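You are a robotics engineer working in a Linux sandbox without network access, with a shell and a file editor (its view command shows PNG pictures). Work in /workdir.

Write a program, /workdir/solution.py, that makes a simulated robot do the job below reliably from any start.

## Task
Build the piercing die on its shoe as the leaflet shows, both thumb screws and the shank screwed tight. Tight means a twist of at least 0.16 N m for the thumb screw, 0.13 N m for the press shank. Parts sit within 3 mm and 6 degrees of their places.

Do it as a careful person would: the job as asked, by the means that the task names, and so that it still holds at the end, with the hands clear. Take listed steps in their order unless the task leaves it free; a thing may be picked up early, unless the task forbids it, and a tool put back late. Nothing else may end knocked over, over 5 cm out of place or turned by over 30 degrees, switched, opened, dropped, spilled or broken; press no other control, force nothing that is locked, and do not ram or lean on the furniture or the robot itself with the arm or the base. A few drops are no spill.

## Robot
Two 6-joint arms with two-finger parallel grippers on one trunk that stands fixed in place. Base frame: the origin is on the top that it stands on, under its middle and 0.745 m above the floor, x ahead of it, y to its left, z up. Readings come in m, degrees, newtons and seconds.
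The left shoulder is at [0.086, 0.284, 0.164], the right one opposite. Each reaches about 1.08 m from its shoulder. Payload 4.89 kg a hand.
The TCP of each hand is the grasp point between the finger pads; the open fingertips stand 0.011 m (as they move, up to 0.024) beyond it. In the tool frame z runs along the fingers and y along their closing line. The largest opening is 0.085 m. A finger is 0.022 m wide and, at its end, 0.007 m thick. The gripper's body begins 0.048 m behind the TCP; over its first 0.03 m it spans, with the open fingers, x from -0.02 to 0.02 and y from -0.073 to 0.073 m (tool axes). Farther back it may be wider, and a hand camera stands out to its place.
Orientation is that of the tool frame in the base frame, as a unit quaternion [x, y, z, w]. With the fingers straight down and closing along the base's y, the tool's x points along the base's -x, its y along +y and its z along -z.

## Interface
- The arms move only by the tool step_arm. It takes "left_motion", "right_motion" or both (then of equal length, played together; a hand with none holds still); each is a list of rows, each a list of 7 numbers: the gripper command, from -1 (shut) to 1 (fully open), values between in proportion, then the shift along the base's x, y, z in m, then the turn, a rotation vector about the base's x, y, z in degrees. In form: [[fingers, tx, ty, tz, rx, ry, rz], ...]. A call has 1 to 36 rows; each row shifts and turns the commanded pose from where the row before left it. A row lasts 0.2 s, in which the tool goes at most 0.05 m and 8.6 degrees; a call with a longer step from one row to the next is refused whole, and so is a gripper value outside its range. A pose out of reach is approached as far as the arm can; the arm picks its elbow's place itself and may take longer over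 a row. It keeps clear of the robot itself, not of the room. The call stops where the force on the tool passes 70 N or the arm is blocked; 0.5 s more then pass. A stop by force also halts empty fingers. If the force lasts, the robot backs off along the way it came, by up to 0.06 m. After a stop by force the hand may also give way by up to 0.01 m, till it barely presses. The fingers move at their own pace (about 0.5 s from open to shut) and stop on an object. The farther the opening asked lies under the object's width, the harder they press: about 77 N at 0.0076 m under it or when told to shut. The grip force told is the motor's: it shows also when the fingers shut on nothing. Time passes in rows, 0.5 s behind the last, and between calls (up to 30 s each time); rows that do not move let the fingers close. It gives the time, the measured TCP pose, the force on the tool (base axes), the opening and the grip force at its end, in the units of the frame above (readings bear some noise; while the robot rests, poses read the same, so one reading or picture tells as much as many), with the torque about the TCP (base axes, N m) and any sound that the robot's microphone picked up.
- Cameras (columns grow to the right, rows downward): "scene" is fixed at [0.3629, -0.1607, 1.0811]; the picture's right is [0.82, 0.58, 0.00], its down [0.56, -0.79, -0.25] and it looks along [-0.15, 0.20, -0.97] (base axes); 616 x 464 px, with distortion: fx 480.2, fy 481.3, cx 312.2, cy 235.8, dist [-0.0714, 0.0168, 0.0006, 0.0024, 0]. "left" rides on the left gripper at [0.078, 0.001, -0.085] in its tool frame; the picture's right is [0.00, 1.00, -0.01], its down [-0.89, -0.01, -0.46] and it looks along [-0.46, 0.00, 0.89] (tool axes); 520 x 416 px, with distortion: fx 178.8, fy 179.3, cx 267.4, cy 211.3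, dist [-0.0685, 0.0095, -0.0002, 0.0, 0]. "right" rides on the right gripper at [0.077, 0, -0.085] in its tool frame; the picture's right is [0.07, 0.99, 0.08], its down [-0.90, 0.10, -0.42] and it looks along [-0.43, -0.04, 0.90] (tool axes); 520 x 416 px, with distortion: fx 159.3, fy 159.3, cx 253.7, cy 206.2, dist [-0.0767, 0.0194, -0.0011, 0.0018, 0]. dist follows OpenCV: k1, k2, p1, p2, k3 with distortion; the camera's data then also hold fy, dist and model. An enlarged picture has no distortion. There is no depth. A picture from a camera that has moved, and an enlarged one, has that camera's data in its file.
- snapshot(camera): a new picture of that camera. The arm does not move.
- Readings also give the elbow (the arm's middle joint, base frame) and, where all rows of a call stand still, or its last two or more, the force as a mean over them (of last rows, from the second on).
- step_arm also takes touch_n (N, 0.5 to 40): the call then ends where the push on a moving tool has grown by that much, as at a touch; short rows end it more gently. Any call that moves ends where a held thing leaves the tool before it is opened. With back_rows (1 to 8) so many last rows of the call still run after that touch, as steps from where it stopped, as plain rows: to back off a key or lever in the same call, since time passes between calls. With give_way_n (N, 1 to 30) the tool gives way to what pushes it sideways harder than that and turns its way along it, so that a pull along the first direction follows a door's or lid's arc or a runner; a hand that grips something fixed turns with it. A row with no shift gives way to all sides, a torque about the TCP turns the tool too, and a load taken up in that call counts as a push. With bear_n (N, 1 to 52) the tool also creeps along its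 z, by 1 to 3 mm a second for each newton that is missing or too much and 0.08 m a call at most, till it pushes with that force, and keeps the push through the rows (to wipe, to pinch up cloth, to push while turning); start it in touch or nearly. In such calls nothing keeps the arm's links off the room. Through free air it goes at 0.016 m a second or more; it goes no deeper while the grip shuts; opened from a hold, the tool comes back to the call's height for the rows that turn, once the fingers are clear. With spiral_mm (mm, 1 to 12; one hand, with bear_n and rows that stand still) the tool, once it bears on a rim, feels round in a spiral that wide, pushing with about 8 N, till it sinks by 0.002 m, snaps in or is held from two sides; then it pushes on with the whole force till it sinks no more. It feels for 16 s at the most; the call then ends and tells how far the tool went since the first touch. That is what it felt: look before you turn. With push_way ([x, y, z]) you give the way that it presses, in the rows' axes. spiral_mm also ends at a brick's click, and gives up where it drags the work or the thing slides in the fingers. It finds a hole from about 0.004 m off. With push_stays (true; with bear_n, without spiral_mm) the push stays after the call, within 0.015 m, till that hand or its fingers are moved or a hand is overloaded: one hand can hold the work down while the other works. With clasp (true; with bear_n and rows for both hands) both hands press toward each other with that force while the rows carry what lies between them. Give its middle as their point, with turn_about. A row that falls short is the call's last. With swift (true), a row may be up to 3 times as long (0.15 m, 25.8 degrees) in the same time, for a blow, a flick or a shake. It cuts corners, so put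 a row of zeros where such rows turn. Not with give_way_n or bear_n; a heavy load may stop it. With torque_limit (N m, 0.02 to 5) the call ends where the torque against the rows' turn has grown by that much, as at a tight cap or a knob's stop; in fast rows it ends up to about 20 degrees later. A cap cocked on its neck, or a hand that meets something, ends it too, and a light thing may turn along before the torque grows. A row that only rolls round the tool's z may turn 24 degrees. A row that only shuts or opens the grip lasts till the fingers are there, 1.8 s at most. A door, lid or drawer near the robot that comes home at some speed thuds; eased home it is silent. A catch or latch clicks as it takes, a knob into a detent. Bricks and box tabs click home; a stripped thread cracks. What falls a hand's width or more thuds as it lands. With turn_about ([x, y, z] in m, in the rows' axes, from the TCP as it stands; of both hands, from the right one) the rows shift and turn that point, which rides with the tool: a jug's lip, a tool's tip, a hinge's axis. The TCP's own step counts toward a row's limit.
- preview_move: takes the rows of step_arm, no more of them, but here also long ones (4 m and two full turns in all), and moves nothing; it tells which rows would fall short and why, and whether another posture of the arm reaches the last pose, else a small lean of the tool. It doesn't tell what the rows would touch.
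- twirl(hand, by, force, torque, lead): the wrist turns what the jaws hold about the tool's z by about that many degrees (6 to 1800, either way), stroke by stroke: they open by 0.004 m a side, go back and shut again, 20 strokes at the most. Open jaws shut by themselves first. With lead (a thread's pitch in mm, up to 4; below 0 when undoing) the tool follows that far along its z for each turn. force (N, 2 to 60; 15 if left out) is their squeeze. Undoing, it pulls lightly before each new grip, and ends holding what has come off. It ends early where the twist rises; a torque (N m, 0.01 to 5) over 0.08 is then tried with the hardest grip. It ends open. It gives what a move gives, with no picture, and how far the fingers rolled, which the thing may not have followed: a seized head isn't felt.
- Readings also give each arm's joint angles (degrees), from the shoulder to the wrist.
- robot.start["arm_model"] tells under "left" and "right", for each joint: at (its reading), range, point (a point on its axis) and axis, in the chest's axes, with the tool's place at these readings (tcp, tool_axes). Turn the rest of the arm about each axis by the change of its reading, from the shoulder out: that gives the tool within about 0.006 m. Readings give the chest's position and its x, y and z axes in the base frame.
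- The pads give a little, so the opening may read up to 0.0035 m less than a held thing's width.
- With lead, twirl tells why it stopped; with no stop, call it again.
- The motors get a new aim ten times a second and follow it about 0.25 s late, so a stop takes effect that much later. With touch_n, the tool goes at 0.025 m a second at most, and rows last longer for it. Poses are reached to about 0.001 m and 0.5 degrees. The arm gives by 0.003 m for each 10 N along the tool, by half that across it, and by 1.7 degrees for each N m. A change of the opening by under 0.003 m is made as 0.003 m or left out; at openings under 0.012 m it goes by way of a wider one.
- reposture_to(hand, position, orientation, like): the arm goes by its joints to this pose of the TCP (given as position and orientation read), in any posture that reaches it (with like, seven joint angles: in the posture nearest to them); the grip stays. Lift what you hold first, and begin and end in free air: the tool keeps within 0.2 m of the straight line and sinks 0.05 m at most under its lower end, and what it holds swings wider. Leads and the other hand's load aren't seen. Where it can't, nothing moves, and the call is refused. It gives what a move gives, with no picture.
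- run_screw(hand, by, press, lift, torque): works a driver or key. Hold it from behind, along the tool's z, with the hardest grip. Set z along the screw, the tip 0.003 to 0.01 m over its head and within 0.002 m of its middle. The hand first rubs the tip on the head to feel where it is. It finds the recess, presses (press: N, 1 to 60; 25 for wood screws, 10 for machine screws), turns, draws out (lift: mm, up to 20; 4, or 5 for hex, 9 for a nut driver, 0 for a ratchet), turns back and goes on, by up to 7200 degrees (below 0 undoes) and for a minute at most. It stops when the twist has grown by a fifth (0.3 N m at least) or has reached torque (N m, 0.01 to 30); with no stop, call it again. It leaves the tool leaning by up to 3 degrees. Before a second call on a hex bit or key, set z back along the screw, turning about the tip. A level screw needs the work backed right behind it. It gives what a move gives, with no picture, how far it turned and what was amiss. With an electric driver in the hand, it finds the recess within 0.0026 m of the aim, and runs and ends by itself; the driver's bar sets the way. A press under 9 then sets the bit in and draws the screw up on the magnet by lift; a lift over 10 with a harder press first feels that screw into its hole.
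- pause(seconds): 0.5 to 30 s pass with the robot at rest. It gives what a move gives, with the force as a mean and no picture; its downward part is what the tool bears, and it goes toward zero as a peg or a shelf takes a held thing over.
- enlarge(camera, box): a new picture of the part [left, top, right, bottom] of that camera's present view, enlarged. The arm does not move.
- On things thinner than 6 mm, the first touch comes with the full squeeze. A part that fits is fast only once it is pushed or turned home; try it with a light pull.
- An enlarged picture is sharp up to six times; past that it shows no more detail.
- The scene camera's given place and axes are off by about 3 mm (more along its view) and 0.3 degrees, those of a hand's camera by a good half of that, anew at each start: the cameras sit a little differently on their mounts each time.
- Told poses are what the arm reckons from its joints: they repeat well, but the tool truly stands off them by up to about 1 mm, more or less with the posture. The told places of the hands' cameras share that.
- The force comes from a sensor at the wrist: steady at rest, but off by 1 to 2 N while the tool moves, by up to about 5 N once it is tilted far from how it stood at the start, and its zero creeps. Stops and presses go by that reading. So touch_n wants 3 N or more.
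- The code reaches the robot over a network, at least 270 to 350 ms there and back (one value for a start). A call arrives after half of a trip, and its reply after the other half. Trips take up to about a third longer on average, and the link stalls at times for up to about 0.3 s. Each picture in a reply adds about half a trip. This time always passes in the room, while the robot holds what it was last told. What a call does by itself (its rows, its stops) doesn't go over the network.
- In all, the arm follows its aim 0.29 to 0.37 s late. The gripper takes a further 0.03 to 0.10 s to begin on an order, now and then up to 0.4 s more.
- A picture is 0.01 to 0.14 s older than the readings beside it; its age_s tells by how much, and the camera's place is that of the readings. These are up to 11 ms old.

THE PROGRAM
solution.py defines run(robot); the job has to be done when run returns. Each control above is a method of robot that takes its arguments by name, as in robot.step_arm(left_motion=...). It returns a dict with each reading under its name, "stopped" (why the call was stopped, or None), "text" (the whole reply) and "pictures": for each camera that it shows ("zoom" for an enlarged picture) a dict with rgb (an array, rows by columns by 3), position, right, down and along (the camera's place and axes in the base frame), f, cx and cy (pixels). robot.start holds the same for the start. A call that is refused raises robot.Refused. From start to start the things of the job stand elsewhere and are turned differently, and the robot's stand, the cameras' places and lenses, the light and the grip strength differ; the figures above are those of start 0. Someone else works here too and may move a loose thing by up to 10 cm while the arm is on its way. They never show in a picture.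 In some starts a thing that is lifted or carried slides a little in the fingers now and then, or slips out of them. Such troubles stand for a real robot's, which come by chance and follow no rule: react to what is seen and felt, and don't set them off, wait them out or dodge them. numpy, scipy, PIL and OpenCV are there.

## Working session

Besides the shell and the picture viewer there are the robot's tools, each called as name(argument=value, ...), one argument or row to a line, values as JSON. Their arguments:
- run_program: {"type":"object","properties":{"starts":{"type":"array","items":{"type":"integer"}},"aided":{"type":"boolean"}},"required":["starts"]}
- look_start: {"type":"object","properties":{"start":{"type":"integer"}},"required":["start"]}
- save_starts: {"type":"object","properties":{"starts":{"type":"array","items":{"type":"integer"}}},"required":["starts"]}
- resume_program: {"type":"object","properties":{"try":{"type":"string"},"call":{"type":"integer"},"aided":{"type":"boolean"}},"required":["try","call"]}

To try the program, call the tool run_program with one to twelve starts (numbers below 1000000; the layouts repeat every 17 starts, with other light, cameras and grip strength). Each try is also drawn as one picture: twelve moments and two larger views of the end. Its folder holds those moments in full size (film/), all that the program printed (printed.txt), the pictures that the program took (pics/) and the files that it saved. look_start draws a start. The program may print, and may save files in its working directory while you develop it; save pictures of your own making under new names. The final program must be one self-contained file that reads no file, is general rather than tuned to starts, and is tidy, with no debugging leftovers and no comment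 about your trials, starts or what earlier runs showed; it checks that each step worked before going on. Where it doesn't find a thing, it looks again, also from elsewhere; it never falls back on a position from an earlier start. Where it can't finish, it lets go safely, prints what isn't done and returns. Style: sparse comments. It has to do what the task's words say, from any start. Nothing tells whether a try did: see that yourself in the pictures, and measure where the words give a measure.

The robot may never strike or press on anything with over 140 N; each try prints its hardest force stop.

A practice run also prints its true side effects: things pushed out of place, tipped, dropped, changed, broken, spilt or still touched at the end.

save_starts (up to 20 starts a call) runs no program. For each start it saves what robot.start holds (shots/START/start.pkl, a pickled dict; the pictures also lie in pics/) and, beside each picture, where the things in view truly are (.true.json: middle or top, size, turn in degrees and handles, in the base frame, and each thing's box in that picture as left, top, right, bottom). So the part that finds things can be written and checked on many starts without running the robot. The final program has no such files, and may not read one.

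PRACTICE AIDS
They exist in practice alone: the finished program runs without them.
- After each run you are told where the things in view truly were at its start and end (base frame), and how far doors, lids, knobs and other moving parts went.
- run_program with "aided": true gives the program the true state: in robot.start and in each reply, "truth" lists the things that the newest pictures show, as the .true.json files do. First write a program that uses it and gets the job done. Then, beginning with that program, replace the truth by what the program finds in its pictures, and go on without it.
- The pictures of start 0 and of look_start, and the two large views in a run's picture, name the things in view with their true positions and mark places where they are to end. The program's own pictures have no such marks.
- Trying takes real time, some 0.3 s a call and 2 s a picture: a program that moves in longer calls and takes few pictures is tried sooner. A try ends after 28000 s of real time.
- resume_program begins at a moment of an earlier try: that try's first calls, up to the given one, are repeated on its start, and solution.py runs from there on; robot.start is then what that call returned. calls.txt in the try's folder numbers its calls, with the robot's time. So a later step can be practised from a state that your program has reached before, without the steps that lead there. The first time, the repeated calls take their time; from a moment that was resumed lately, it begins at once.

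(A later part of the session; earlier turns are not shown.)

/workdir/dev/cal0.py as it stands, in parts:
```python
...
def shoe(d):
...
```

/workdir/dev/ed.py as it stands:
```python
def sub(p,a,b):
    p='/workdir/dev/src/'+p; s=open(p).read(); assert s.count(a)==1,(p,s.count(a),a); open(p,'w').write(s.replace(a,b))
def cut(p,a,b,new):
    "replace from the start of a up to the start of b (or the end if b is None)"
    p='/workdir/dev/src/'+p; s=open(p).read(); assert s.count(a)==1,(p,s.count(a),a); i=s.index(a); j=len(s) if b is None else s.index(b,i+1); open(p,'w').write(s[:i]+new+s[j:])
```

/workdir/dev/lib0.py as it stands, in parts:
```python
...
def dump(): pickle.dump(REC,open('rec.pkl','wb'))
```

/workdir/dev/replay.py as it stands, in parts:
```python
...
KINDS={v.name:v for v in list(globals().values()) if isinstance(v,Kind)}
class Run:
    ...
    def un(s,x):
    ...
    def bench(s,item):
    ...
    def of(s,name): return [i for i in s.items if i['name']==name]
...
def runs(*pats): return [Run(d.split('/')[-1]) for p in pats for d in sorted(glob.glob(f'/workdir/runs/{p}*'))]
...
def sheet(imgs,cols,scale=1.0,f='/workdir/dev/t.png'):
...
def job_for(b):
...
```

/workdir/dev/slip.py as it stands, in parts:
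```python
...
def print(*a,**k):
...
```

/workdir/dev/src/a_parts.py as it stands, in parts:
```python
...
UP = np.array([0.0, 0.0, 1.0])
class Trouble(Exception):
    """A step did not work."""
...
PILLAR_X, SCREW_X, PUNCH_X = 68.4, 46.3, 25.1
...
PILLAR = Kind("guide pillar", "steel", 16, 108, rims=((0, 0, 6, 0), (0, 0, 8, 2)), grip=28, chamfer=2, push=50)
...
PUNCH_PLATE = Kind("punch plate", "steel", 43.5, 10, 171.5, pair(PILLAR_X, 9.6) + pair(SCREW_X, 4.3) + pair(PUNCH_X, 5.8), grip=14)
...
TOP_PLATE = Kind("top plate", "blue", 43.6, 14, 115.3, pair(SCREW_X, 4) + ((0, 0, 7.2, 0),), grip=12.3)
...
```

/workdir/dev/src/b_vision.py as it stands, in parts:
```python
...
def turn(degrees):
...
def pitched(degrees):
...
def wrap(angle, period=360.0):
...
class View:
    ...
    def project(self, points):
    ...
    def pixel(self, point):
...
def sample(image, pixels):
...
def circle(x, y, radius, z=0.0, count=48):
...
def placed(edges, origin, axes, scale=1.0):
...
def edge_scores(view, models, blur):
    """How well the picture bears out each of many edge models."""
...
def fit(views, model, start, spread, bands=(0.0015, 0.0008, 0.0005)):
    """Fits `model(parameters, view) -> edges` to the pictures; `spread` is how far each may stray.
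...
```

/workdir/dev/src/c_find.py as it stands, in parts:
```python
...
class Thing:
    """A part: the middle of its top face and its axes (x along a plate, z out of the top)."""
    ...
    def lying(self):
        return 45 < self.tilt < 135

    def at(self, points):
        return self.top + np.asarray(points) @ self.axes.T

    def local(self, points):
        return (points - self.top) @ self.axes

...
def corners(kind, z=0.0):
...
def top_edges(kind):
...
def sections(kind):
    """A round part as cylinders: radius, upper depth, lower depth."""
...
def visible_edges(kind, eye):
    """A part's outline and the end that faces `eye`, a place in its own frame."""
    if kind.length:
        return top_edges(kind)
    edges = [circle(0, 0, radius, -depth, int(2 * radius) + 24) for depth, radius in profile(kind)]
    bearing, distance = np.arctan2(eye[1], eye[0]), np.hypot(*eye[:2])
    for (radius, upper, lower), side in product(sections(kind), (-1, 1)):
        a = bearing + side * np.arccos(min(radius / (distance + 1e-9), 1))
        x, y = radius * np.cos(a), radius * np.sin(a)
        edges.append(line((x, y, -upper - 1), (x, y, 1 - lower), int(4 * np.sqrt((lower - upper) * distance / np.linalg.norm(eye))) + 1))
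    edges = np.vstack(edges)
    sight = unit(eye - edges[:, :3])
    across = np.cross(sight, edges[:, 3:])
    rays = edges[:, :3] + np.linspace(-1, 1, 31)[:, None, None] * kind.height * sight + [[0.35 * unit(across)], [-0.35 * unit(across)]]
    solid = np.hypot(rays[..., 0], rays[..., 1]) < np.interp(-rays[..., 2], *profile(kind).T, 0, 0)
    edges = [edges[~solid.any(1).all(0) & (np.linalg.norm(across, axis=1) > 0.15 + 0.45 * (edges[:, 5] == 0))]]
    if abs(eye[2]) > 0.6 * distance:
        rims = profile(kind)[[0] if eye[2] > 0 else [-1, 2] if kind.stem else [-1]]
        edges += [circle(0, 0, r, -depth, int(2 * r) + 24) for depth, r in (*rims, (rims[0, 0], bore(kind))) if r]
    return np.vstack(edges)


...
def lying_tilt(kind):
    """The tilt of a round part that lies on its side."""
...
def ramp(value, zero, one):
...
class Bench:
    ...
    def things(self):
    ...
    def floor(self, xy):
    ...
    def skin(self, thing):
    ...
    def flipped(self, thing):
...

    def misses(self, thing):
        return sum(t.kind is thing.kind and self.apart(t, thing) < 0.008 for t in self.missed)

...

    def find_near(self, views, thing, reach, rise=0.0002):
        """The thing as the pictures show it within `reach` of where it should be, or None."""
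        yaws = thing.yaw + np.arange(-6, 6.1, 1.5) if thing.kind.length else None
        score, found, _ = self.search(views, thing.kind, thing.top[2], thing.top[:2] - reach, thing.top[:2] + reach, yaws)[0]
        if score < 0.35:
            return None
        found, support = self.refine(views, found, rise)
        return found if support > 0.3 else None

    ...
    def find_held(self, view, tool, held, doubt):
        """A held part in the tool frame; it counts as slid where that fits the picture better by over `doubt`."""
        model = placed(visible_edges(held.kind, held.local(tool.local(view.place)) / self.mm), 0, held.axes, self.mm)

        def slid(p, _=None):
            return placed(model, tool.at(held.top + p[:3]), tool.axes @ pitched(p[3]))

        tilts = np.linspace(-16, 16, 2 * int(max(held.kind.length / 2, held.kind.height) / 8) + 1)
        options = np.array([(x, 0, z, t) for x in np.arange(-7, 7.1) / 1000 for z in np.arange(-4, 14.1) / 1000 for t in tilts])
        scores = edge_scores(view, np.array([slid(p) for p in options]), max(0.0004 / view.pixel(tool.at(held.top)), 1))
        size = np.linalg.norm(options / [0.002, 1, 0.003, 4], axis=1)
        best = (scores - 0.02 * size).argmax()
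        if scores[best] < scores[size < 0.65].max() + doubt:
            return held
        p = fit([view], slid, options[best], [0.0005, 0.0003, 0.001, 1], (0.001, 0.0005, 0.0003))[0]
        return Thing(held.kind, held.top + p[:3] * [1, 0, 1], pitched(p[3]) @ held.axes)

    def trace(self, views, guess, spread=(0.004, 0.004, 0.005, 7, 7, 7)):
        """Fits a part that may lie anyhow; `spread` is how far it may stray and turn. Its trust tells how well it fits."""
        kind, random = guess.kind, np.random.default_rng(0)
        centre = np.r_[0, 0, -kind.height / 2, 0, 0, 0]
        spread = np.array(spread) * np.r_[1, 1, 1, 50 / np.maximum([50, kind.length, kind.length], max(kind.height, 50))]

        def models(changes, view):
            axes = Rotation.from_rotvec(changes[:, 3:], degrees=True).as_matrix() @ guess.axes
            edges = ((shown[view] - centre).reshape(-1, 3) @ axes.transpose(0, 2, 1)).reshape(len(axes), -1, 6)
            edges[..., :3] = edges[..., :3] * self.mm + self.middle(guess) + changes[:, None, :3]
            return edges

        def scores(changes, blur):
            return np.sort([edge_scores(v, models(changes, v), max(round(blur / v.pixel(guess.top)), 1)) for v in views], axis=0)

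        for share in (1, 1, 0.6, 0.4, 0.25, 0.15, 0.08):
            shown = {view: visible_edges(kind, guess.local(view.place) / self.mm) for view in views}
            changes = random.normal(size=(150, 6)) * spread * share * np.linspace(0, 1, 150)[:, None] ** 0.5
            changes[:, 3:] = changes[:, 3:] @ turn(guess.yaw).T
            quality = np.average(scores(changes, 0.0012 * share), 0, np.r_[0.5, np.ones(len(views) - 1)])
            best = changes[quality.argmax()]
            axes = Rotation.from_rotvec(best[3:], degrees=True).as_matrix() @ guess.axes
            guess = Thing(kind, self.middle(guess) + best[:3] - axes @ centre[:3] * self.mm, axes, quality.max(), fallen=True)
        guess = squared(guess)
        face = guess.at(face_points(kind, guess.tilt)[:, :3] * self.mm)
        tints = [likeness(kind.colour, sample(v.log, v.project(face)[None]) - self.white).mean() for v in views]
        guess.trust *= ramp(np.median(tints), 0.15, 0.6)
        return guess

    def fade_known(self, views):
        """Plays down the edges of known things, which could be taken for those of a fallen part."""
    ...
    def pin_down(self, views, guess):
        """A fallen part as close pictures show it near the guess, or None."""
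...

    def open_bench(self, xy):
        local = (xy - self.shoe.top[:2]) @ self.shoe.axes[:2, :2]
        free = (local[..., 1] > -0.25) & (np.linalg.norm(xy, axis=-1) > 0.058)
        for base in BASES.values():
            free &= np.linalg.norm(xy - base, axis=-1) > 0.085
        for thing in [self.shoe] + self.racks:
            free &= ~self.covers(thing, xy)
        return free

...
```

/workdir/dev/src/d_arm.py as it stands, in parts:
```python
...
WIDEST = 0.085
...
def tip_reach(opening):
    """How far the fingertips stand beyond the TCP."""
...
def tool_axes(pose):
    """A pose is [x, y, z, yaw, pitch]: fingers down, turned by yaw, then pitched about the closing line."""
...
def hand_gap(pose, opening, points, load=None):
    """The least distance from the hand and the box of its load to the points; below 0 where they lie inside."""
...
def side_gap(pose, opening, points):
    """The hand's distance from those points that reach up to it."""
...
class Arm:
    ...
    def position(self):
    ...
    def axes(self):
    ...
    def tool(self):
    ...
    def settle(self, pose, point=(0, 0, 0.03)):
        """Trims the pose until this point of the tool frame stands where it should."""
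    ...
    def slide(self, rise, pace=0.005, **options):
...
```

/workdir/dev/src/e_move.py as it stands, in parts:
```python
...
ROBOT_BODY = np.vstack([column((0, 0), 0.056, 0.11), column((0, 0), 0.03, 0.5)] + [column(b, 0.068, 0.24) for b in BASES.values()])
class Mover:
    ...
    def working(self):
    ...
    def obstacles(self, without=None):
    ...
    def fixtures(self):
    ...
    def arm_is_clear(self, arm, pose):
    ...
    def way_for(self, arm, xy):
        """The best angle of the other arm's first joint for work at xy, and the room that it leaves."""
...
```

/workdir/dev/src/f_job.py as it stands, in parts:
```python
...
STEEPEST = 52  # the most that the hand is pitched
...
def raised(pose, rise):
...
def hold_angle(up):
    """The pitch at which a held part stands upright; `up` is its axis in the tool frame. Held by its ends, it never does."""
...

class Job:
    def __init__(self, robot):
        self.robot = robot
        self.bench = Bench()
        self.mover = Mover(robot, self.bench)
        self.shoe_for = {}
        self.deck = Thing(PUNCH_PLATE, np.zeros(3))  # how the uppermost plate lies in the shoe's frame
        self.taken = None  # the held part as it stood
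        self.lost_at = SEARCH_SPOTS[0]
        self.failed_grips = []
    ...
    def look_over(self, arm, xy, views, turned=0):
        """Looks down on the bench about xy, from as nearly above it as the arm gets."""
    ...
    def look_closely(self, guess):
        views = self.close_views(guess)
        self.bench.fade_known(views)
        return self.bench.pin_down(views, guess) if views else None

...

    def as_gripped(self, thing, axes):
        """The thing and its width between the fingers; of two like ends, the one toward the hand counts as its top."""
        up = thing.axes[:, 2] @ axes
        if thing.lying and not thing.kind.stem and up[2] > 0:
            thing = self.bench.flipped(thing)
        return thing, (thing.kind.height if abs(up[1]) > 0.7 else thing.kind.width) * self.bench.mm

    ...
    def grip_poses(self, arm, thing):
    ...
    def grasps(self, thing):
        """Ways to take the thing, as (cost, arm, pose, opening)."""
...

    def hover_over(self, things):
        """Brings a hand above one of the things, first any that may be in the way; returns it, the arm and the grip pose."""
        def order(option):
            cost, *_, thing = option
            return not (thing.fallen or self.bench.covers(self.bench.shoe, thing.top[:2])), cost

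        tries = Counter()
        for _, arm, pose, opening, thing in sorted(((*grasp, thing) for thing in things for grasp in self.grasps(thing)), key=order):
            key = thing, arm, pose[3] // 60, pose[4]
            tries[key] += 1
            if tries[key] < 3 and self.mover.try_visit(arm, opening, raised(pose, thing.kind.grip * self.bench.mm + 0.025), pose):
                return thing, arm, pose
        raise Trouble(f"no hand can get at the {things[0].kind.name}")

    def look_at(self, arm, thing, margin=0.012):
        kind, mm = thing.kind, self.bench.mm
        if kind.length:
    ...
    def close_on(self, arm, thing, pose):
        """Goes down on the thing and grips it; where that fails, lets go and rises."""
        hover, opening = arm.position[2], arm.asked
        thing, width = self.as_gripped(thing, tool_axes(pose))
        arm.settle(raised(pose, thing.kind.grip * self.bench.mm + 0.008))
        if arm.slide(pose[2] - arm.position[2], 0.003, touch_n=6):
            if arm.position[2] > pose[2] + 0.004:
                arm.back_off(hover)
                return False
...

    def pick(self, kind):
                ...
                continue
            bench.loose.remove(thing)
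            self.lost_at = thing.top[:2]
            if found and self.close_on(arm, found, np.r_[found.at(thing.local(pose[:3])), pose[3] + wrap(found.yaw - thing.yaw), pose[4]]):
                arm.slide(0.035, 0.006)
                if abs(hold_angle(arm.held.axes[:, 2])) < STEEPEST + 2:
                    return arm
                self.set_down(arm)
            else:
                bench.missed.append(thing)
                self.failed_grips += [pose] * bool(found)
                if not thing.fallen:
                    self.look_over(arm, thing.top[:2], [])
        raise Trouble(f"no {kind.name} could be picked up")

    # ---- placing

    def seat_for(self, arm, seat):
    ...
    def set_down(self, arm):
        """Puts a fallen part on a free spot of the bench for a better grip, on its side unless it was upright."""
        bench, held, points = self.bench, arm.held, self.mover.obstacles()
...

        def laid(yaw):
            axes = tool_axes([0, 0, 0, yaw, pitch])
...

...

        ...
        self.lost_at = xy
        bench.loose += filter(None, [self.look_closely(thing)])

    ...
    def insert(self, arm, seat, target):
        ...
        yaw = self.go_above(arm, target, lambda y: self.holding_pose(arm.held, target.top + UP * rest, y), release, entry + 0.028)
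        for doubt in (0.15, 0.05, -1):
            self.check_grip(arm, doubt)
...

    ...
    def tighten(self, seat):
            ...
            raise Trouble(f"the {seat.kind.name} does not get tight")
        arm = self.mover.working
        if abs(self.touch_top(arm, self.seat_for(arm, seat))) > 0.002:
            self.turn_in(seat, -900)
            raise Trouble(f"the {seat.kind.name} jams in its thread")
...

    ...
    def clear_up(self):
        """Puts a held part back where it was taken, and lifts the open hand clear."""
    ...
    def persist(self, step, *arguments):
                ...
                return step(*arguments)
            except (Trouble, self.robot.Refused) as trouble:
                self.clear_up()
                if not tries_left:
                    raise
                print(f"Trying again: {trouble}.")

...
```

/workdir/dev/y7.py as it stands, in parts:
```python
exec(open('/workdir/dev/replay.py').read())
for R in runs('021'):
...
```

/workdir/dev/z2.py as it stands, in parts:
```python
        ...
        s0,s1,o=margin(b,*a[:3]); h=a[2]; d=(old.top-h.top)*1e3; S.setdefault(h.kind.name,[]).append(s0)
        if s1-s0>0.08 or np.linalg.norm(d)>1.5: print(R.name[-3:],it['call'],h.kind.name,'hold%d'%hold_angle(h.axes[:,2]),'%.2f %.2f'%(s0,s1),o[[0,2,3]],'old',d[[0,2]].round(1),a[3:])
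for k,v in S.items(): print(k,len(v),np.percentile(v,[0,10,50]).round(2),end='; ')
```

View /workdir/dev/t.png

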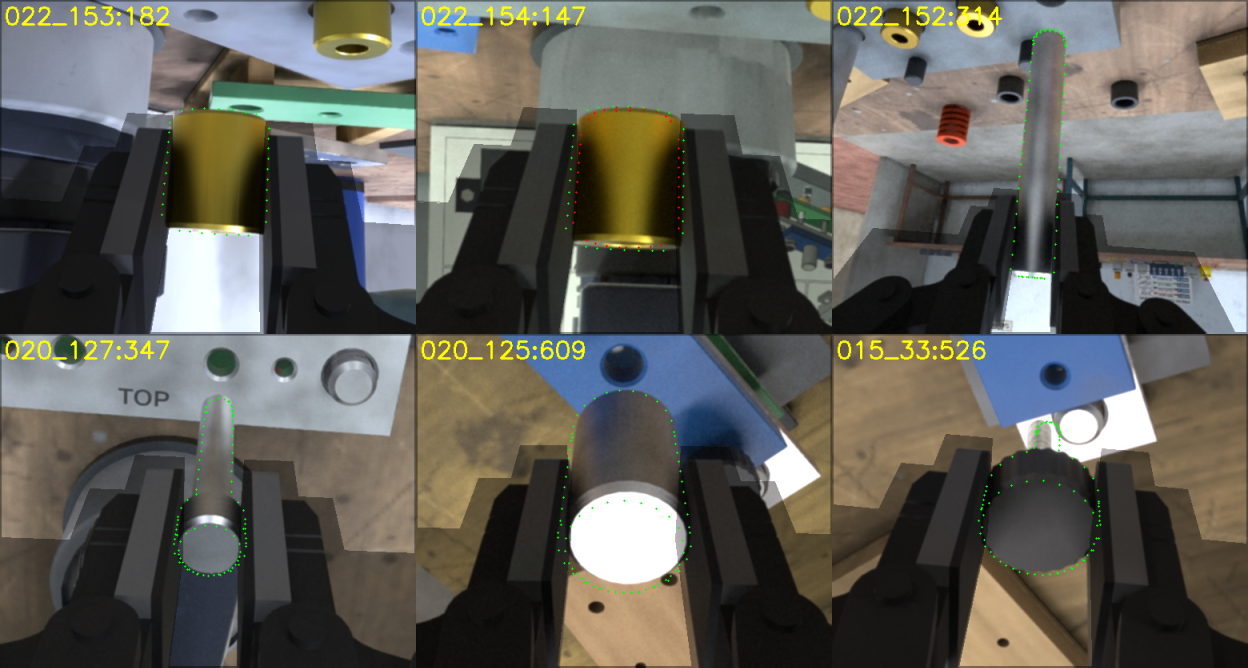

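```bash
cd /workdir && cat > /tmp/e.py <<'EOF'
exec(open('/workdir/dev/ed.py').read())
sub('c_find.py','''            return placed(model, tool.at(held.top + p[:3]), tool.axes @ pitched(p[3]))
''','''            return placed(model, tool.at(held.at(p[:3])), tool.axes @ pitched(p[3]))
''')
cut('c_find.py','        options = np.array([(x, 0, z, t) for x in np.arange(-7, 7.1)','    def trace(','''        options = np.array([(x, 0, z, t) for x in np.arange(-7, 7.1) / 1000 for z in np.arange(-14, 4.1) / 1000 for t in tilts])
        scores = edge_scores(view, np.array([slid(p) for p in options]), max(0.0004 / view.pixel(tool.at(held.top)), 1))
        scores -= 0.04 * np.linalg.norm(options / [0.002, 1, 0.012, 4], axis=1)  # a part slides downward, if at all
        if scores.max() < scores[np.linalg.norm(options / [0.002, 1, 0.003, 4], axis=1) < 0.65].max() + doubt:
            return held
        p = fit([view], slid, options[scores.argmax()], [0.0005, 0.0003, 0.001, 1], (0.001, 0.0005, 0.0003))[0]
        return Thing(held.kind, held.at(p[:3] * [1, 0, 1]), pitched(p[3]) @ held.axes)

''')
EOF
python3 /tmp/e.py; python3 - <<'EOF'
s=open('/workdir/dev/z2.py').read()
s=s.replace('tool.at(held.top + p[:3])','tool.at(held.at(p[:3]))').replace('np.arange(-4, 14.1)','np.arange(-14, 4.1)').replace('best = (scores - 0.02 * size).argmax()','scores-=0.04 * np.linalg.norm(options / [0.002, 1, 0.012, 4], axis=1); best=scores.argmax()').replace('s1-s0>0.08','s1-s0>0.02')
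open('/workdir/dev/z2.py','w').write(s)
EOF
export OMP_NUM_THREADS=1; (python3 dev/z2.py 020 > /tmp/a.txt 2>&1 & python3 dev/z2.py 022 015 > /tmp/b.txt 2>&1; wait); head -n -1 /tmp/a.txt;  head -n -1 /tmp/b.txt; python3 dev/lg.py 022_start152 630 660 | grep -v "n2 g" | cut -c1-230
```

```text
122 361 piercing punch hold0 0.49 0.53 [ 2.   -3.    2.29] old [0. 0.] [0.15]
122 395 piercing punch hold0 0.52 0.56 [ 2.   -3.    2.29] old [0. 0.] [0.15]
123 235 spacer ring hold0 0.24 0.73 [ 0. -5.  0.] old [0.6 4.2] [0.15]
125 321 punch plate hold0 0.33 0.61 [ 0. -4.  0.] old [-0.1  4.2] [0.15]
125 414 thumb screw hold0 0.73 0.77 [ 0. -2.  0.] old [0. 0.] [0.15]
125 609 press shank hold0 0.69 0.79 [ 0.   -3.   -2.67] old [0. 0.] [0.15]
125 622 press shank hold0 0.63 0.79 [ 0.   -3.   -2.67] old [-0.5  3.7] [0.05]
127 347 piercing punch hold0 0.48 0.51 [ 2.   -3.    2.29] old [0. 0.] [0.15]
128 369 punch plate hold0 0.29 0.56 [ 1. -6.  0.] old [-0.6  5.2] [0.15]
152 314 guide pillar hold-44 0.54 0.65 [ 1.   -2.   -1.23] old [0. 0.] [0.15]
152 528 punch plate hold0 0.61 0.64 [0.  2.  1.6] old [0. 0.] [0.15]
152 664 top plate hold0 0.82 0.82 [-1.  0.  0.] old [ 1.2 -1. ] [-1]
152 727 top plate hold0 0.85 0.85 [-1.  0.  0.] old [ 1.5 -0.7] [-1]
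152 796 top plate hold0 0.83 0.83 [-1.  0.  0.] old [ 1.3 -1.2] [-1]
154 147 die button hold-43 0.63 0.63 [0. 0. 0.] old [-6.9 11. ] [0.15]
t22 371 piercing punch hold0 0.47 0.50 [ 1.   -1.    2.29] old [0. 0.] [0.15]
t32 199 gauge pin hold0 0.58 0.61 [-1.  2.  0.] old [0. 0.] [0.15]
t32 369 punch plate hold0 0.57 0.60 [ 2.  -2.   1.6] old [0. 0.] [0.15]
t32 554 thumb screw hold0 0.54 0.59 [ 0. -2.  0.] old [0. 0.] [0.05]
t32 568 thumb screw hold0 0.34 0.61 [ 0. -4.  0.] old [1.1 2.5] [-1]
t33 363 piercing punch hold0 0.60 0.62 [ 2.   -2.    2.29] old [0. 0.] [0.15]
t33 526 thumb screw hold0 0.43 0.52 [0. 0. 4.] old [0.2 0.1] [0.15]
t35 591 press shank hold0 0.84 0.87 [ 1. -2.  0.] old [0. 0.] [0.15]
#630 r n7 g55.2 d[0.0,0.0,-20.5] {touch_n: 6} -> t1301 p[66.6,154.4,19.6] y16 lean[-0.5,-0.1] F[0.2,-0.7,0.4] o55.0/0
< close_on True
#632 r n6 g34.2 d[0.0,0.0,35.0]  -> t1305 p[66.3,153.9,54.3] y16 lean[-0.5,-0.1] F[0.8,-0.7,-5.4] o43.5/85
TRUTH top plate [0.065,0.154,0.039] yaw 16.0 tilt 180 [0.032,0.046]
< pick right
> insert right seat(top plate 0 0) <top plate [152.3,7.6,115.8] yaw85.3>
#634 r n17 g34.2 d[86.0,-146.0,109.0] w[-0.1,-0.0,69.5]  -> t1310 p[152.6,7.8,163.6] y86 lean[-0.3,-0.2] F[0.2,0.4,-5.1] o43.5/85
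TRUTH top plate [0.152,0.007,0.148] yaw 86.0 tilt 180 [0.141,0.155]
#635 enlarge  {camera: right,box: [169,140,380,308]} ->  PIC101
> find_held PIC101 tool <top plate [0.2,-0.0,9.6] yaw-0.0 up[0.01,0.0,-1.0]> 0.15
< find_held <top plate [0.2,-0.0,9.6] yaw-0.0 up[0.01,0.0,-1.0]>
TRUTH top plate [0.153,0.007,0.127] yaw 86.0 tilt 180 [0.12,0.134]
TRUTH top plate [0.152,0.006,0.127] yaw 86.0 tilt 180 [0.12,0.134]
TRUTH top plate [0.152,0.007,0.127] yaw 86.0 tilt 180 [0.12,0.134]
#642 r n11 g34.2 d[0.0,0.0,-21.7] {touch_n: 7} -> t1321 p[153.1,8.1,134.1] y86 lean[0.2,-0.4] F[0.1,-0.2,-1.9] o43.5/85 stopped in row 7 (right hand): TOUCH
TRUTH top plate [0.153,0.007,0.119] yaw 86.0 tilt 180 [0.112,0.126]
#643 r n8 g34.2 d[-0.1,0.2,0.0] {bear_n: 12,push_way: [0,0,-1]} -> t1324 p[153.0,8.4,134.1] y86 lean[0.2,-0.4] F[0.4,1.0,4.9] o43.5/85
#644 r n7 g34.2 d[0.0,0.0,-13.7] {touch_n: 7} -> t1325 p[153.0,8.4,134.1] y86 lean[0.2,-0.4] F[0.3,-0.1,-1.2] o43.5/85 stopped in row 3 (right hand): TOUCH
#645 r n8 g34.2 d[-0.0,0.2,0.0] {bear_n: 12,push_way: [0,0,-1]} -> t1328 p[153.1,8.5,134.1] y86 lean[0.2,-0.4] F[-0.7,-2.6,8.5] o43.5/85
#646 r n7 g34.2 d[0.0,0.0,-13.7] {touch_n: 7} -> t1329 p[153.1,8.6,134.1] y86 lean[0.2,-0.4] F[0.2,-0.3,-1.2] o43.5/85 stopped in row 4 (right hand): TOUCH
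#647 r n8 g34.2 d[0.0,0.0,0.0] {bear_n: 12,push_way: [0,0,-1],spiral_mm: 3} -> t1347 p[153.1,10.9,134.1] y85 lean[0.4,-0.4] F[-1.8,-1.7,4.0] o43.5/85 the right tool went since the first touch: [0.0,0.0024,0.0]
TRUTH piercing punch [0.151,-0.017,0.081] yaw -173.0 tilt 1 [0.05,0.112]
TRUTH top plate [0.153,0.01,0.119] yaw 85.0 tilt 180 [0.112,0.126]
#648 r n7 g34.2 d[0.0,0.0,-13.7] {touch_n: 7} -> t1348 p[153.4,11.3,134.2] y85 lean[0.2,-0.4] F[0.3,-0.3,-1.2] o43.5/84 stopped in row 3 (right hand): TOUCH
#649 r n8 g34.2 d[0.0,0.0,0.0] {bear_n: 12,push_way: [0,0,-1],spiral_mm: 6} -> t1366 p[151.8,5.2,133.9] y85 lean[0.5,-0.5] F[1.6,-0.7,3.1] o43.5/85 the right tool went since the first touch: [-0.0017,-0.0059,0.0]
TRUTH top plate [0.152,0.004,0.119] yaw 85.0 tilt 180 [0.112,0.126]
#650 r n3 g34.2 d[0.0,0.0,29.4]  -> t1368 p[150.4,4.9,160.4] y85 lean[0.4,-0.4] F[-0.4,-0.7,-4.6] o43.5/86
TRUTH top plate [0.15,0.004,0.145] yaw 85.0 tilt 180 [0.138,0.152]
#651 r n1 g34.2 d[0.0,0.0,2.9]  -> t1369 p[150.7,5.4,163.1] y85 lean[0.4,-0.4] F[0.1,-1.1,-4.6] o43.5/85
TRUTH top plate [0.151,0.004,0.148] yaw 85.0 tilt 180 [0.141,0.155]
#652 enlarge  {camera: right,box: [169,140,380,308]} ->  PIC102
> find_held PIC102 tool <top plate [0.2,-0.0,9.6] yaw-0.0 up[0.01,0.0,-1.0]> 0.05
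< find_held <top plate [0.2,-0.0,9.6] yaw-0.0 up[0.01,0.0,-1.0]>
#654 r n11 g34.2 d[0.0,0.0,-21.9] {touch_n: 7} -> t1373 p[152.8,7.7,134.2] y86 lean[-0.4,-0.8] F[-0.1,-0.6,-4.7] o43.5/85 stopped in row 7 (right hand): TOUCH
#655 r n8 g34.2 d[0.0,0.1,0.0] {bear_n: 12,push_way: [0,0,-1]} -> t1376 p[152.9,8.4,134.2] y86 lean[-0.2,-0.5] F[-0.9,-2.9,7.0] o43.5/85
#656 r n7 g34.2 d[0.0,0.0,-13.8] {touch_n: 7} -> t1377 p[152.9,8.5,134.3] y86 lean[-0.3,-0.4] F[-0.1,-0.3,-2.0] o43.5/85 stopped in row 4 (right hand): TOUCH
#657 r n8 g34.2 d[0.0,0.1,0.0] {bear_n: 12,push_way: [0,0,-1]} -> t1380 p[152.9,8.4,134.2] y86 lean[-0.3,-0.4] F[-1.2,-2.7,7.8] o43.5/84
#658 r n7 g34.2 d[0.0,0.0,-13.8] {touch_n: 7} -> t1381 p[152.9,8.4,134.3] y86 lean[-0.3,-0.4] F[-0.2,-0.1,-1.8] o43.5/85 stopped in row 4 (right hand): TOUCH
#659 r n8 g34.2 d[0.0,0.0,0.0] {bear_n: 12,push_way: [0,0,-1],spiral_mm: 3} -> t1399 p[153.2,11.4,134.0] y85 lean[0.1,-0.4] F[-1.2,-0.3,3.6] o43.5/85 the right tool went since the first touch: [0.0,0.0029,0.0]
#660 r n7 g34.2 d[0.0,0.0,-13.6] {touch_n: 7} -> t1400 p[153.4,11.2,134.1] y86 lean[-0.1,-0.4] F[0.3,0.1,-1.8] o43.5/84 stopped in row 3 (right hand): TOUCH
```

```bash
cd /workdir && sed -i 's/for doubt in (0.15, 0.05, -1):/for doubt in (0.07, 0.03, -1):/' dev/src/f_job.py; cat dev/y7.py; cat > dev/z4.py <<'EOF'
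exec(open('/workdir/dev/replay.py').read())
# grasp feasibility of logged pin_downs
for s in sys.argv[1:]:
    r,c=s.split(':'); R=Run(r.replace('_','_start')); it=[i for i in R.of('pin_down') if i['call']<=int(c)][-1]
    b=R.bench(it); a=R.un(it['args']); b.fade_known(a[0]); t=b.pin_down(*a); b.loose.append(t); J=job_for(b)
    G=sorted(J.grasps(t),key=lambda g:g[0]); print(s,t.kind.name,round(t.tilt),len(G),*[('%.1f'%g[0],g[1].name,g[2]*[1e3,1e3,1e3,1,1]) for g in G[:2]])
EOF
python3 dev/z4.py 022_155:456 022_153:378 022_154:223
```

```text
exec(open('/workdir/dev/replay.py').read())
for R in runs('021'):
    r=R.name[-3:]; P=pickle.load(open('/tmp/poses%s.pkl'%r,'rb')); ok=[]
    for i,it in enumerate(R.of('drop')):
        if i not in P: continue
        b=R.bench(it); J=job_for(b); th=squared(Thing(KINDS[it['kind']],*P[i],fallen=True)); b.loose.append(th)
        t0=time.time(); G=sorted(J.grasps(th),key=lambda g:g[0])
        if G and th.tilt<10: ok.append('%.0f'%G[0][0]); continue
        print(r,i,it['kind'],'%.0f'%th.tilt,len(G),'%.1fs'%(time.time()-t0),*['%.1f %s y%.0f p%.0f o%.0f low%.1f|'%(g[0],g[1].name[0],g[2][3],g[2][4],g[3]*1e3,(lowest(g[2],hand_boxes(g[3]-0.008))-b.floor(th.top[:2]))*1e3) for g in G[:1]])
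    print(ok)
022_155:456 spacer ring 90 0
022_153:378 stripper plate 14 0
022_154:223 die button 39 0
```

```bash
cd /workdir && cat >> dev/z4.py <<'EOF'
    if not G:
        m=J.mover; P,Fx=m.obstacles(t),m.fixtures(); L=[]
        for arm in m.arms:
            for pose in J.grip_poses(arm,t):
                g,w=J.as_gripped(t,tool_axes(pose)); hold=abs(hold_angle(g.axes[:,2]@tool_axes(pose))); o=w+(0.008 if t.lying else 0.012)
                if hold>(25 if t.tilt<45 else 140) or not m.arm_is_clear(arm,pose): continue
                L.append((min(side_gap(raised(pose,r),o,P) for r in (0.002,0.02))*1e3,hand_gap(pose,o,Fx)*1e3,hold,pose[3],pose[4]))
        print(np.array(sorted(L,reverse=True)[:5]).round(1))
EOF
python3 dev/z4.py 022_155:456 022_153:378 022_154:223; python3 dev/pd.py 022_155:456
```

```text
022_155:456 spacer ring 90 0
[[   0.4  100.    90.    41.9    0. ]
 [   0.4  100.    90.    41.9    0. ]
 [   0.4  100.    90.  -138.1    0. ]
 [   0.4  100.    90.  -138.1    0. ]
 [  -1.6  100.    90.  -138.1    0. ]]
022_153:378 stripper plate 14 0
[[  15.7   -9.7   12.4  208.     0. ]
 [  15.7   -9.7   12.4   28.     0. ]
 [  15.7   -9.7   12.4 -152.     0. ]
 [  15.7   -9.7   12.4   28.     0. ]
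 [   8.5   -1.3   22.4   28.    10. ]]
022_154:223 die button 39 0
[[  11.1   -6.2   19.1 -171.9   20. ]
 [  11.1   -6.2   19.1  188.1   20. ]
 [  11.1  -23.5   19.1    8.1  -20. ]
 [  11.1  -23.5   19.1    8.1  -20. ]]
```

View /workdir/dev/t.png

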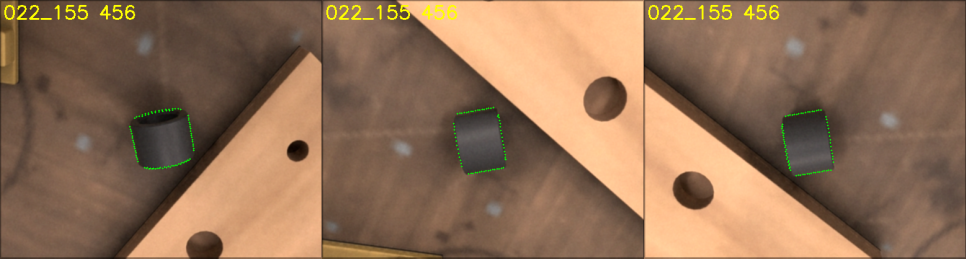

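```bash
cd /workdir && cat > dev/z5.py <<'EOF'
exec(open('/workdir/dev/replay.py').read())
# parts dropped on the way from their place to the shoe, rolled till they touch: share with no grasp
rng=np.random.default_rng(int(sys.argv[1])); N=int(sys.argv[2]); res={}; bad=[]
B=[]
for R in runs('020'):
    for it in R.of('find_held'):
        k=KINDS[[a for a in it['args'] if isinstance(a,tuple) and a[0]=='Thing' and a[1]][0][1]]
        if not k.length: B.append((R,it,k))
t0=time.time()
for n in range(N):
    R,it,k=B[rng.integers(len(B))]; b=R.bench(it); J=job_for(b); P=np.vstack([J.mover.obstacles(),ROBOT_BODY]); P=P[P[:,2]<b.level+0.04]
    for _ in range(100):
        xy=b.shoe.top[:2]+rng.uniform([-0.1,-0.25],[0.12,0.25]); yaw=rng.uniform(0,360); ax=turn(yaw)@pitched(lying_tilt(k))
        t=Thing(k,np.r_[xy,0],ax,fallen=True); t.top[2]+=b.level-b.skin(t)[:,2].min()
        if b.floor(xy)>b.level or np.linalg.norm(xy)<0.07 or cdist(b.skin(t)[:,:2],P[:,:2]).min()<0.005: continue
        for s in range(40):
            d=cdist(b.skin(t)[:,:2],P[:,:2]).min()
            if d<0.0015 or np.linalg.norm(t.top[:2]-xy)>0.2: break
            t.top+=ax[:,1]*(d-0.0005)
        if d<0.0015: break
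    b.loose.append(t); g=next(iter(J.grasps(t)),None); res.setdefault(k.name.split()[-1],[]).append(g is not None)
    if g is None: bad.append((R.name,it['call'],k.name,t.top,t.axes))
print({k:'%d/%d'%(sum(v),len(v)) for k,v in res.items()},'%.0fs'%(time.time()-t0)); pickle.dump(bad,open('/tmp/bad%s.pkl'%sys.argv[1],'wb'))
EOF
export OMP_NUM_THREADS=1; (python3 dev/z5.py 1 120 & python3 dev/z5.py 2 120; wait)
```

```text
{'button': '10/18', 'ring': '10/14', 'punch': '3/12', 'screw': '4/7', 'spring': '13/17', 'shank': '7/16', 'pin': '8/23', 'pillar': '13/13'} 11s
{'button': '9/18', 'pillar': '11/14', 'screw': '11/15', 'punch': '6/14', 'pin': '13/26', 'spring': '7/10', 'ring': '8/11', 'shank': '8/12'} 12s
```

```bash
cd /workdir; cat > /tmp/v2.py <<'EOF'
exec(open('/workdir/dev/replay.py').read())
imgs=[]
R=Run('022_start152')
it=[i for i in R.of('pin_down') if i['call']==518][0]; imgs+=[v.rgb for v in R.un(it['args'])[0][:2]]
for c in (521,628):
    it=[i for i in R.of('find_again') if i['call']<=c][-1]; imgs.append(R.un(it['args'])[0].rgb)
for k in ('punch plate','top plate','stripper plate'):
    it=[i for i in R.of('find_again') if i['args'][1][1]==k][0]; imgs.append(R.un(it['args'])[0].rgb)
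for R in runs('021'):
    for it in R.of('drop'):
        if 'plate' in it['kind'] and it['truth'] and it['truth'][0]['tilt']>135 and it['close']: imgs.append(R.un(it['close'])[0].rgb)
sheet([i.clip(0,255).astype(np.uint8) for i in imgs],3,0.8)
EOF
python3 /tmp/v2.py
```

```text
(no output)
```

View /workdir/dev/t.png

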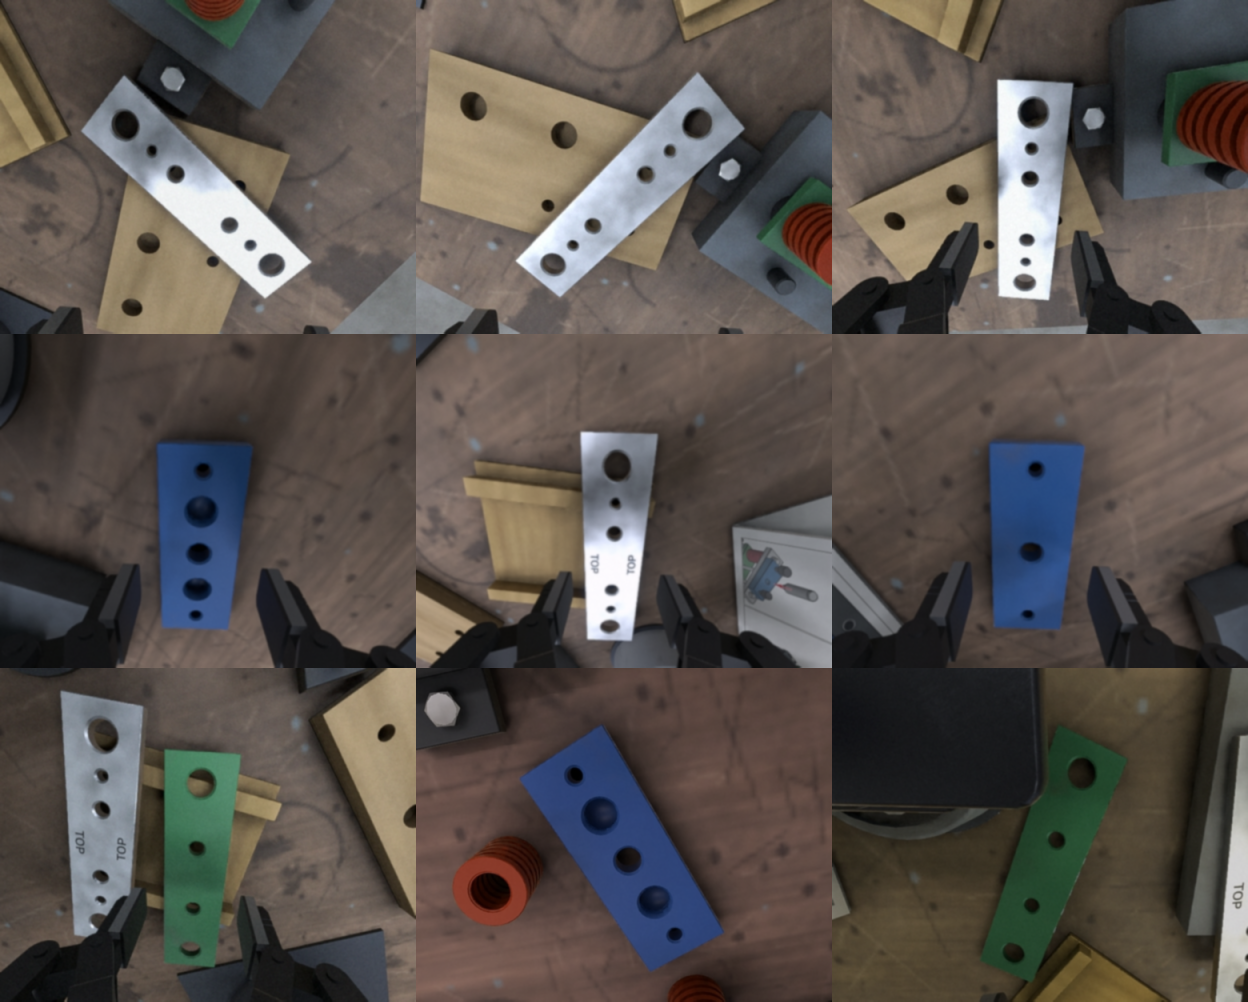

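```bash
cd /workdir && cat > dev/z6.py <<'EOF'
exec(open('/workdir/dev/replay.py').read())
def marks(b,v,t):
    if t.kind is TOP_PLATE:
        e=np.vstack([circle(x,0,8) for x in (-PUNCH_X,PUNCH_X)]); return edge_scores(v,placed(e,t.top,t.axes,b.mm)[None],1)[0]
    p=t.at(np.array([(x,y,0) for x in range(-8,9) for y in (-16,-14.5,-13,13,14.5,16)])*b.mm)
    return np.linalg.norm(sample(v.fields(1),v.project(p)[None])[0],axis=1).mean()
def marks2(b,v,t):
    p=t.at(np.array([[(x,y,0) for x in np.arange(-10,10,0.5)] for y in (-16,-14.5,-13,13,14.5,16)])*b.mm)
    l=sample(v.log,v.project(p)).mean(2); return np.abs(l-cv2.blur(l,(11,1))).mean()*10
out={}
for R in runs('015','020','022'):
    for it in R.of('find_near')+R.of('find_again'):
        if it['args'][1][1] not in ('punch plate','top plate') or not it['result']: continue
        b=R.bench(it); a=R.un(it['args']); v=a[0][0] if isinstance(a[0],list) else a[0]; t=R.un(it['result'])
        if t.top[2]>b.level+0.06: continue
        out.setdefault(t.kind.name,{})[R.name[-3:],it['call']]='%.2f'%marks(b,v,t)+('/%.2f'%marks2(b,v,t))*(t.kind is PUNCH_PLATE)
for k,v in out.items(): print(k,*sorted(v.values()))
EOF
python3 dev/z6.py
```

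```text
punch plate 0.03/0.03 0.41/0.64 0.42/0.63 0.42/0.66 0.45/0.71 0.47/0.66 0.49/0.74 0.50/0.96 0.50/0.98 0.52/1.09 0.54/1.01 0.55/1.11 0.55/1.16 0.56/1.13 0.58/1.15 0.58/1.37 0.59/1.22 0.59/1.23 0.59/1.25
top plate -0.00 -0.00 -0.00 -0.00 -0.00 -0.00 -0.00 -0.01 0.00 0.00 0.00 0.00 0.00 0.01 0.01 0.01 0.83 0.84 0.84
```

```bash
cd /workdir && cat > /tmp/e.py <<'EOF'
exec(open('/workdir/dev/ed.py').read())
sub('c_find.py','''        return 45 < self.tilt < 135

''','''        return 45 < self.tilt < 135

    @property
    def overturned(self):
        return self.tilt > (135 if self.kind.length else 45)

''')
sub('c_find.py','''    if kind.length:
        return top_edges(kind)
    edges = [circle(0, 0, radius, -depth, int(2 * radius) + 24)''','''    if kind.length:
        return placed(top_edges(kind), -UP * kind.height * (eye[2] < 0), np.eye(3))
    edges = [circle(0, 0, radius, -depth, int(2 * radius) + 24)''')
sub('c_find.py','''    def open_bench(self, xy):''','''    def is_upside_down(self, view, thing):
        """The punch plate has lettering on top, and the top plate has pockets underneath."""
        if thing.kind is PUNCH_PLATE:
            letters = thing.at(np.array([(x, y, 0) for x in range(-8, 9) for y in (-16, -13, 13, 16)]) * self.mm)
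            return np.linalg.norm(sample(view.fields(1), view.project(letters)[None]), axis=2).mean() < 0.15
        pockets = placed(np.vstack([circle(x, 0, 8) for x in (-PUNCH_X, PUNCH_X)]), thing.top, thing.axes, self.mm)
        return thing.kind is TOP_PLATE and edge_scores(view, pockets[None], 1)[0] > 0.4

    def open_bench(self, xy):''')
cut('f_job.py','    def as_gripped(self, thing, axes):','    def hover_over(','''    def as_gripped(self, thing, pose):
        """The thing and its width between the fingers; of two like ends, the one toward the hand counts as its top."""
        kind, mm, axes = thing.kind, self.bench.mm, tool_axes(pose)
        up = thing.axes[:, 2] @ axes
        if thing.lying and up[2] > 0 and not (kind.stem or kind.length):
            thing = self.bench.flipped(thing)
        depth = -thing.local(pose[:3] + 0.02 * axes[:, 2])[2] - 0.011
        width = next((2 * radius for radius, _, lower in sections(kind) if lower * mm > depth), kind.width)
        return thing, (kind.height if abs(up[1]) > 0.7 else width) * mm

    def grip_pose(self, thing, yaw, pitch=0, offset=(0, 0, 0)):
        """The pose that takes a thing by its top, or so far off it; a fallen one goes between the pads' lowest corners."""
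        kind, mm, pose = thing.kind, self.bench.mm, np.r_[thing.top, yaw, pitch]
        thing, width = self.as_gripped(thing, pose)
        axes = tool_axes(pose)
        if thing.tilt < 45:
            depth = (min(kind.grip, kind.height - 1.7) if thing.fallen else kind.grip) / 2
            point, up = thing.at((offset - UP * depth) * mm), thing.axes[:, 2] @ axes
            aside, overlap = 0, (depth * mm - 0.011 * abs(up[0])) / -up[2]
        else:
            point = thing.at((offset - UP * grip_depth(kind)) * mm)
            overlap = min((point[2] - self.bench.skin(thing)[:, 2].min() - 0.0012) / np.abs(axes[2]).sum(), 0.008)
            aside = np.sign(pitch) * (overlap - 0.011)
        return np.r_[point - axes @ (aside, 0, tip_reach(width) - overlap), yaw, pitch]

    def grasps(self, thing):
        """Ways to take the thing, as (cost, arm, pose, opening)."""
        kind, mover, xy = thing.kind, self.mover, thing.top[:2]
        points, fixtures = mover.obstacles(thing), mover.fixtures()
        arms = [arm for arm in mover.arms if mover.way_for(arm, xy)[1] >= 0.19]
        for arm, (across, pitch, offset, toll) in product(arms, grips(thing)):
            yaws, centre = mover.yaws(arm, xy, thing.yaw + across if kind.length or 10 < thing.tilt < 170 else None)
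            for pose in (self.grip_pose(thing, yaw, pitch, offset) for yaw in yaws):
                gripped, width = self.as_gripped(thing, pose)
                hold, opening = abs(hold_angle(gripped.axes[:, 2] @ tool_axes(pose))), width + (0.008 if thing.lying else 0.012)
                if hold > (140 if thing.overturned else 50):
                    continue
                if not all(mover.arm_is_clear(arm, raised(pose, rise)) for rise in (0, 0.04 + kind.height * self.bench.mm)):
                    continue
                gap = min(side_gap(raised(pose, rise), opening, points) for rise in (0.002 * thing.fallen, 0.02))
                room = min(hand_gap(raised(pose, rise), opening, fixtures) for rise in (0, 0.06))
                failures = sum((np.abs(pose - failed) < (0.01, 0.01, 0.01, 25, 15)).all() for failed in self.failed_grips)
                if gap > 0.0005 and room > 0:
                    yield (toll + np.hypot(pose[4], hold) / 7 + 5 * (hold > STEEPEST) + 5 * failures + 1.5 * (arm in mover.folded)
                           + abs(pose[3] - centre) / 300 + 6 * ramp(gap, 0.012, 0) ** 2 + 5 * ramp(room, 0.045, 0) ** 2), arm, pose, opening

''')
sub('f_job.py','''class Job:
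''','''def grip_depth(kind):
    return min(kind.grip, sections(kind)[0][2]) / 2


def grips(thing):
    """How a thing may be taken: the hand's turn against it, its pitch, its offset and how unsure that grip is."""
    kind = thing.kind
    pitches = (0, -10, 10, -20, 20)
    if kind.length:
        pitches = pitches if thing.tilt < 45 else [-45] if thing.lying else [45]
        return [(0, pitch, (x, 0, 0), abs(x) / 8) for pitch in pitches for x in (0, -28, 28, -56, 56) if thing.fallen or not x]
    if thing.tilt < 45:
        return [(0, pitch, (0, 0, 0), 0) for pitch in pitches]
    top, middle, foot = grip_depth(kind) - np.array([0, 0.5, 1]) * kind.height
    options = [(0, pitch, (0, 0, z), 0) for pitch in (0, -20, 20, 30, 40, 45) for z in [0] + [middle] * (kind is PILLAR)]
    if thing.lying:  # by one end, or end to end, for where it lies against something
        edge = sections(kind)[-1][0] + 6
        for shift in (0, -2.5, 2.5):
            options += [(0, 0, (0, shift, z), toll + abs(shift)) for z, toll in ((0, 1), (foot + 6, 2), (top + 5, 6), (foot - 5, 6))]
            options += [(90, 0, (0, y, middle + shift), abs(y) / 3 + abs(shift)) for y in (0, -7, 7, -edge, edge) if kind is not PILLAR]
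    return options


def is_handy(held):
    """Whether a part can be built in as it is held."""
    hold = abs(hold_angle(held.axes[:, 2]))
    return hold < 25 and abs(held.top[0]) < 0.04 if held.kind.length else hold < STEEPEST + 2


class Job:
''')
sub('f_job.py','''                return thing, arm, pose
        raise Trouble(f"no hand can get at the {things[0].kind.name}")''','''                return thing, arm, pose
        for thing in things:
            self.bench.doubt(thing)
        self.lost_at = things[0].top[:2]
        raise Trouble(f"no hand can get at the {things[0].kind.name}")''')
sub('c_find.py','''    def misses(self, thing):''','''    def doubt(self, thing):
        self.loose.remove(thing)
        self.missed.append(thing)

    def misses(self, thing):''')
sub('f_job.py','''        thing, width = self.as_gripped(thing, tool_axes(pose))
        arm.settle(''','''        thing, width = self.as_gripped(thing, pose)
        arm.settle(''')
cut('f_job.py','''            bench.loose.remove(thing)
            self.lost_at = thing.top[:2]''','''        raise Trouble(f"no {kind.name} could be picked up")''','''            self.lost_at = thing.top[:2]
            if found and found.tilt < 45 and bench.is_upside_down(view, found):
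                bench.loose[bench.loose.index(thing)] = replace(bench.flipped(found), fallen=True)
            elif found and self.close_on(arm, found, np.r_[found.at(thing.local(pose[:3])), pose[3] + wrap(found.yaw - thing.yaw), pose[4]]):
                bench.loose.remove(thing)
                arm.slide(0.035, 0.006)
                if is_handy(arm.held):
                    return arm
                self.set_down(arm)
            else:
                bench.doubt(thing)
                self.failed_grips += [pose] * bool(found)
                if not thing.fallen:
                    self.look_over(arm, thing.top[:2], [])
''')
cut('f_job.py','''        """Puts a fallen part on a free spot''','''        def laid(yaw):''','''        """Puts a fallen part on a free spot of the bench for a better grip; an overturned one comes to lie on its side."""
        bench, held, points = self.bench, arm.held, self.mover.obstacles()
        spots = bench.shoe.at([(x, y, 0) for x in np.arange(-0.16, 0.17, 0.02) for y in (-0.11, -0.13, -0.15)])[:, :2]
        span = np.linspace(-0.4, 0.4, 5)[:, None] * held.kind.length * bench.mm * bench.shoe.axes[:2, 0]
        xy = max(spots, key=lambda spot: cdist(spot + span, points[:, :2]).min())
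        hold, opening = hold_angle(held.axes[:, 2]), min(arm.opening + 0.01, WIDEST)
        pitch = max(hold - np.copysign(90, hold) * self.taken.overturned, -50 if held.kind.length else -25)

''')
sub('f_job.py','''        bench.loose += filter(None, [self.look_closely(thing)])''','''        bench.loose += filter(None, [thing if thing.kind.length else self.look_closely(thing)])''')
sub('f_job.py','''        arm = self.mover.working
        self.lost_at = arm.position[:2]
        with suppress(Trouble):''','''        arm = self.mover.working
        with suppress(Trouble):''')
sub('f_job.py','''            except (Trouble, self.robot.Refused) as trouble:
                self.clear_up()''','''            except (Trouble, self.robot.Refused) as trouble:
                if isinstance(trouble, Slipped):
                    self.lost_at = self.mover.working.position[:2]
                self.clear_up()''')
EOF
python3 /tmp/e.py; head -6 dev/z4.py > /tmp/z4.py; cp /tmp/z4.py dev/z4.py; export OMP_NUM_THREADS=1; (python3 dev/z5.py 1 120 & python3 dev/z5.py 2 120; wait);  python3 dev/z4.py 022_155:456 022_153:378 022_154:223
```

```text
{'button': '15/18', 'ring': '14/14', 'punch': '10/12', 'screw': '5/7', 'spring': '14/17', 'shank': '15/16', 'pin': '17/23', 'pillar': '13/13'} 17s
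{'button': '15/18', 'pillar': '12/14', 'screw': '13/15', 'punch': '12/14', 'pin': '20/26', 'spring': '10/10', 'ring': '10/11', 'shank': '10/12'} 18s
022_155:456 spacer ring 90 28 ('26.9', 'left', array([ 223.95, -208.57,   21.78, -138.15,    0.  ])) ('27.0', 'left', array([ 223.95, -208.57,   21.78,   41.85,    0.  ]))
022_153:378 stripper plate 14 4 ('14.3', 'left', array([ 156.87,   -1.76,   63.93, -151.97,    0.  ])) ('14.9', 'left', array([156.87,  -1.76,  63.93,  28.03,   0.  ]))
022_154:223 die button 39 8 ('5.6', 'left', array([ 128.65,   15.53,   57.21, -171.92,   10.  ])) ('6.0', 'left', array([ 132.7 ,   16.1 ,   59.58, -171.92,    0.  ]))
```

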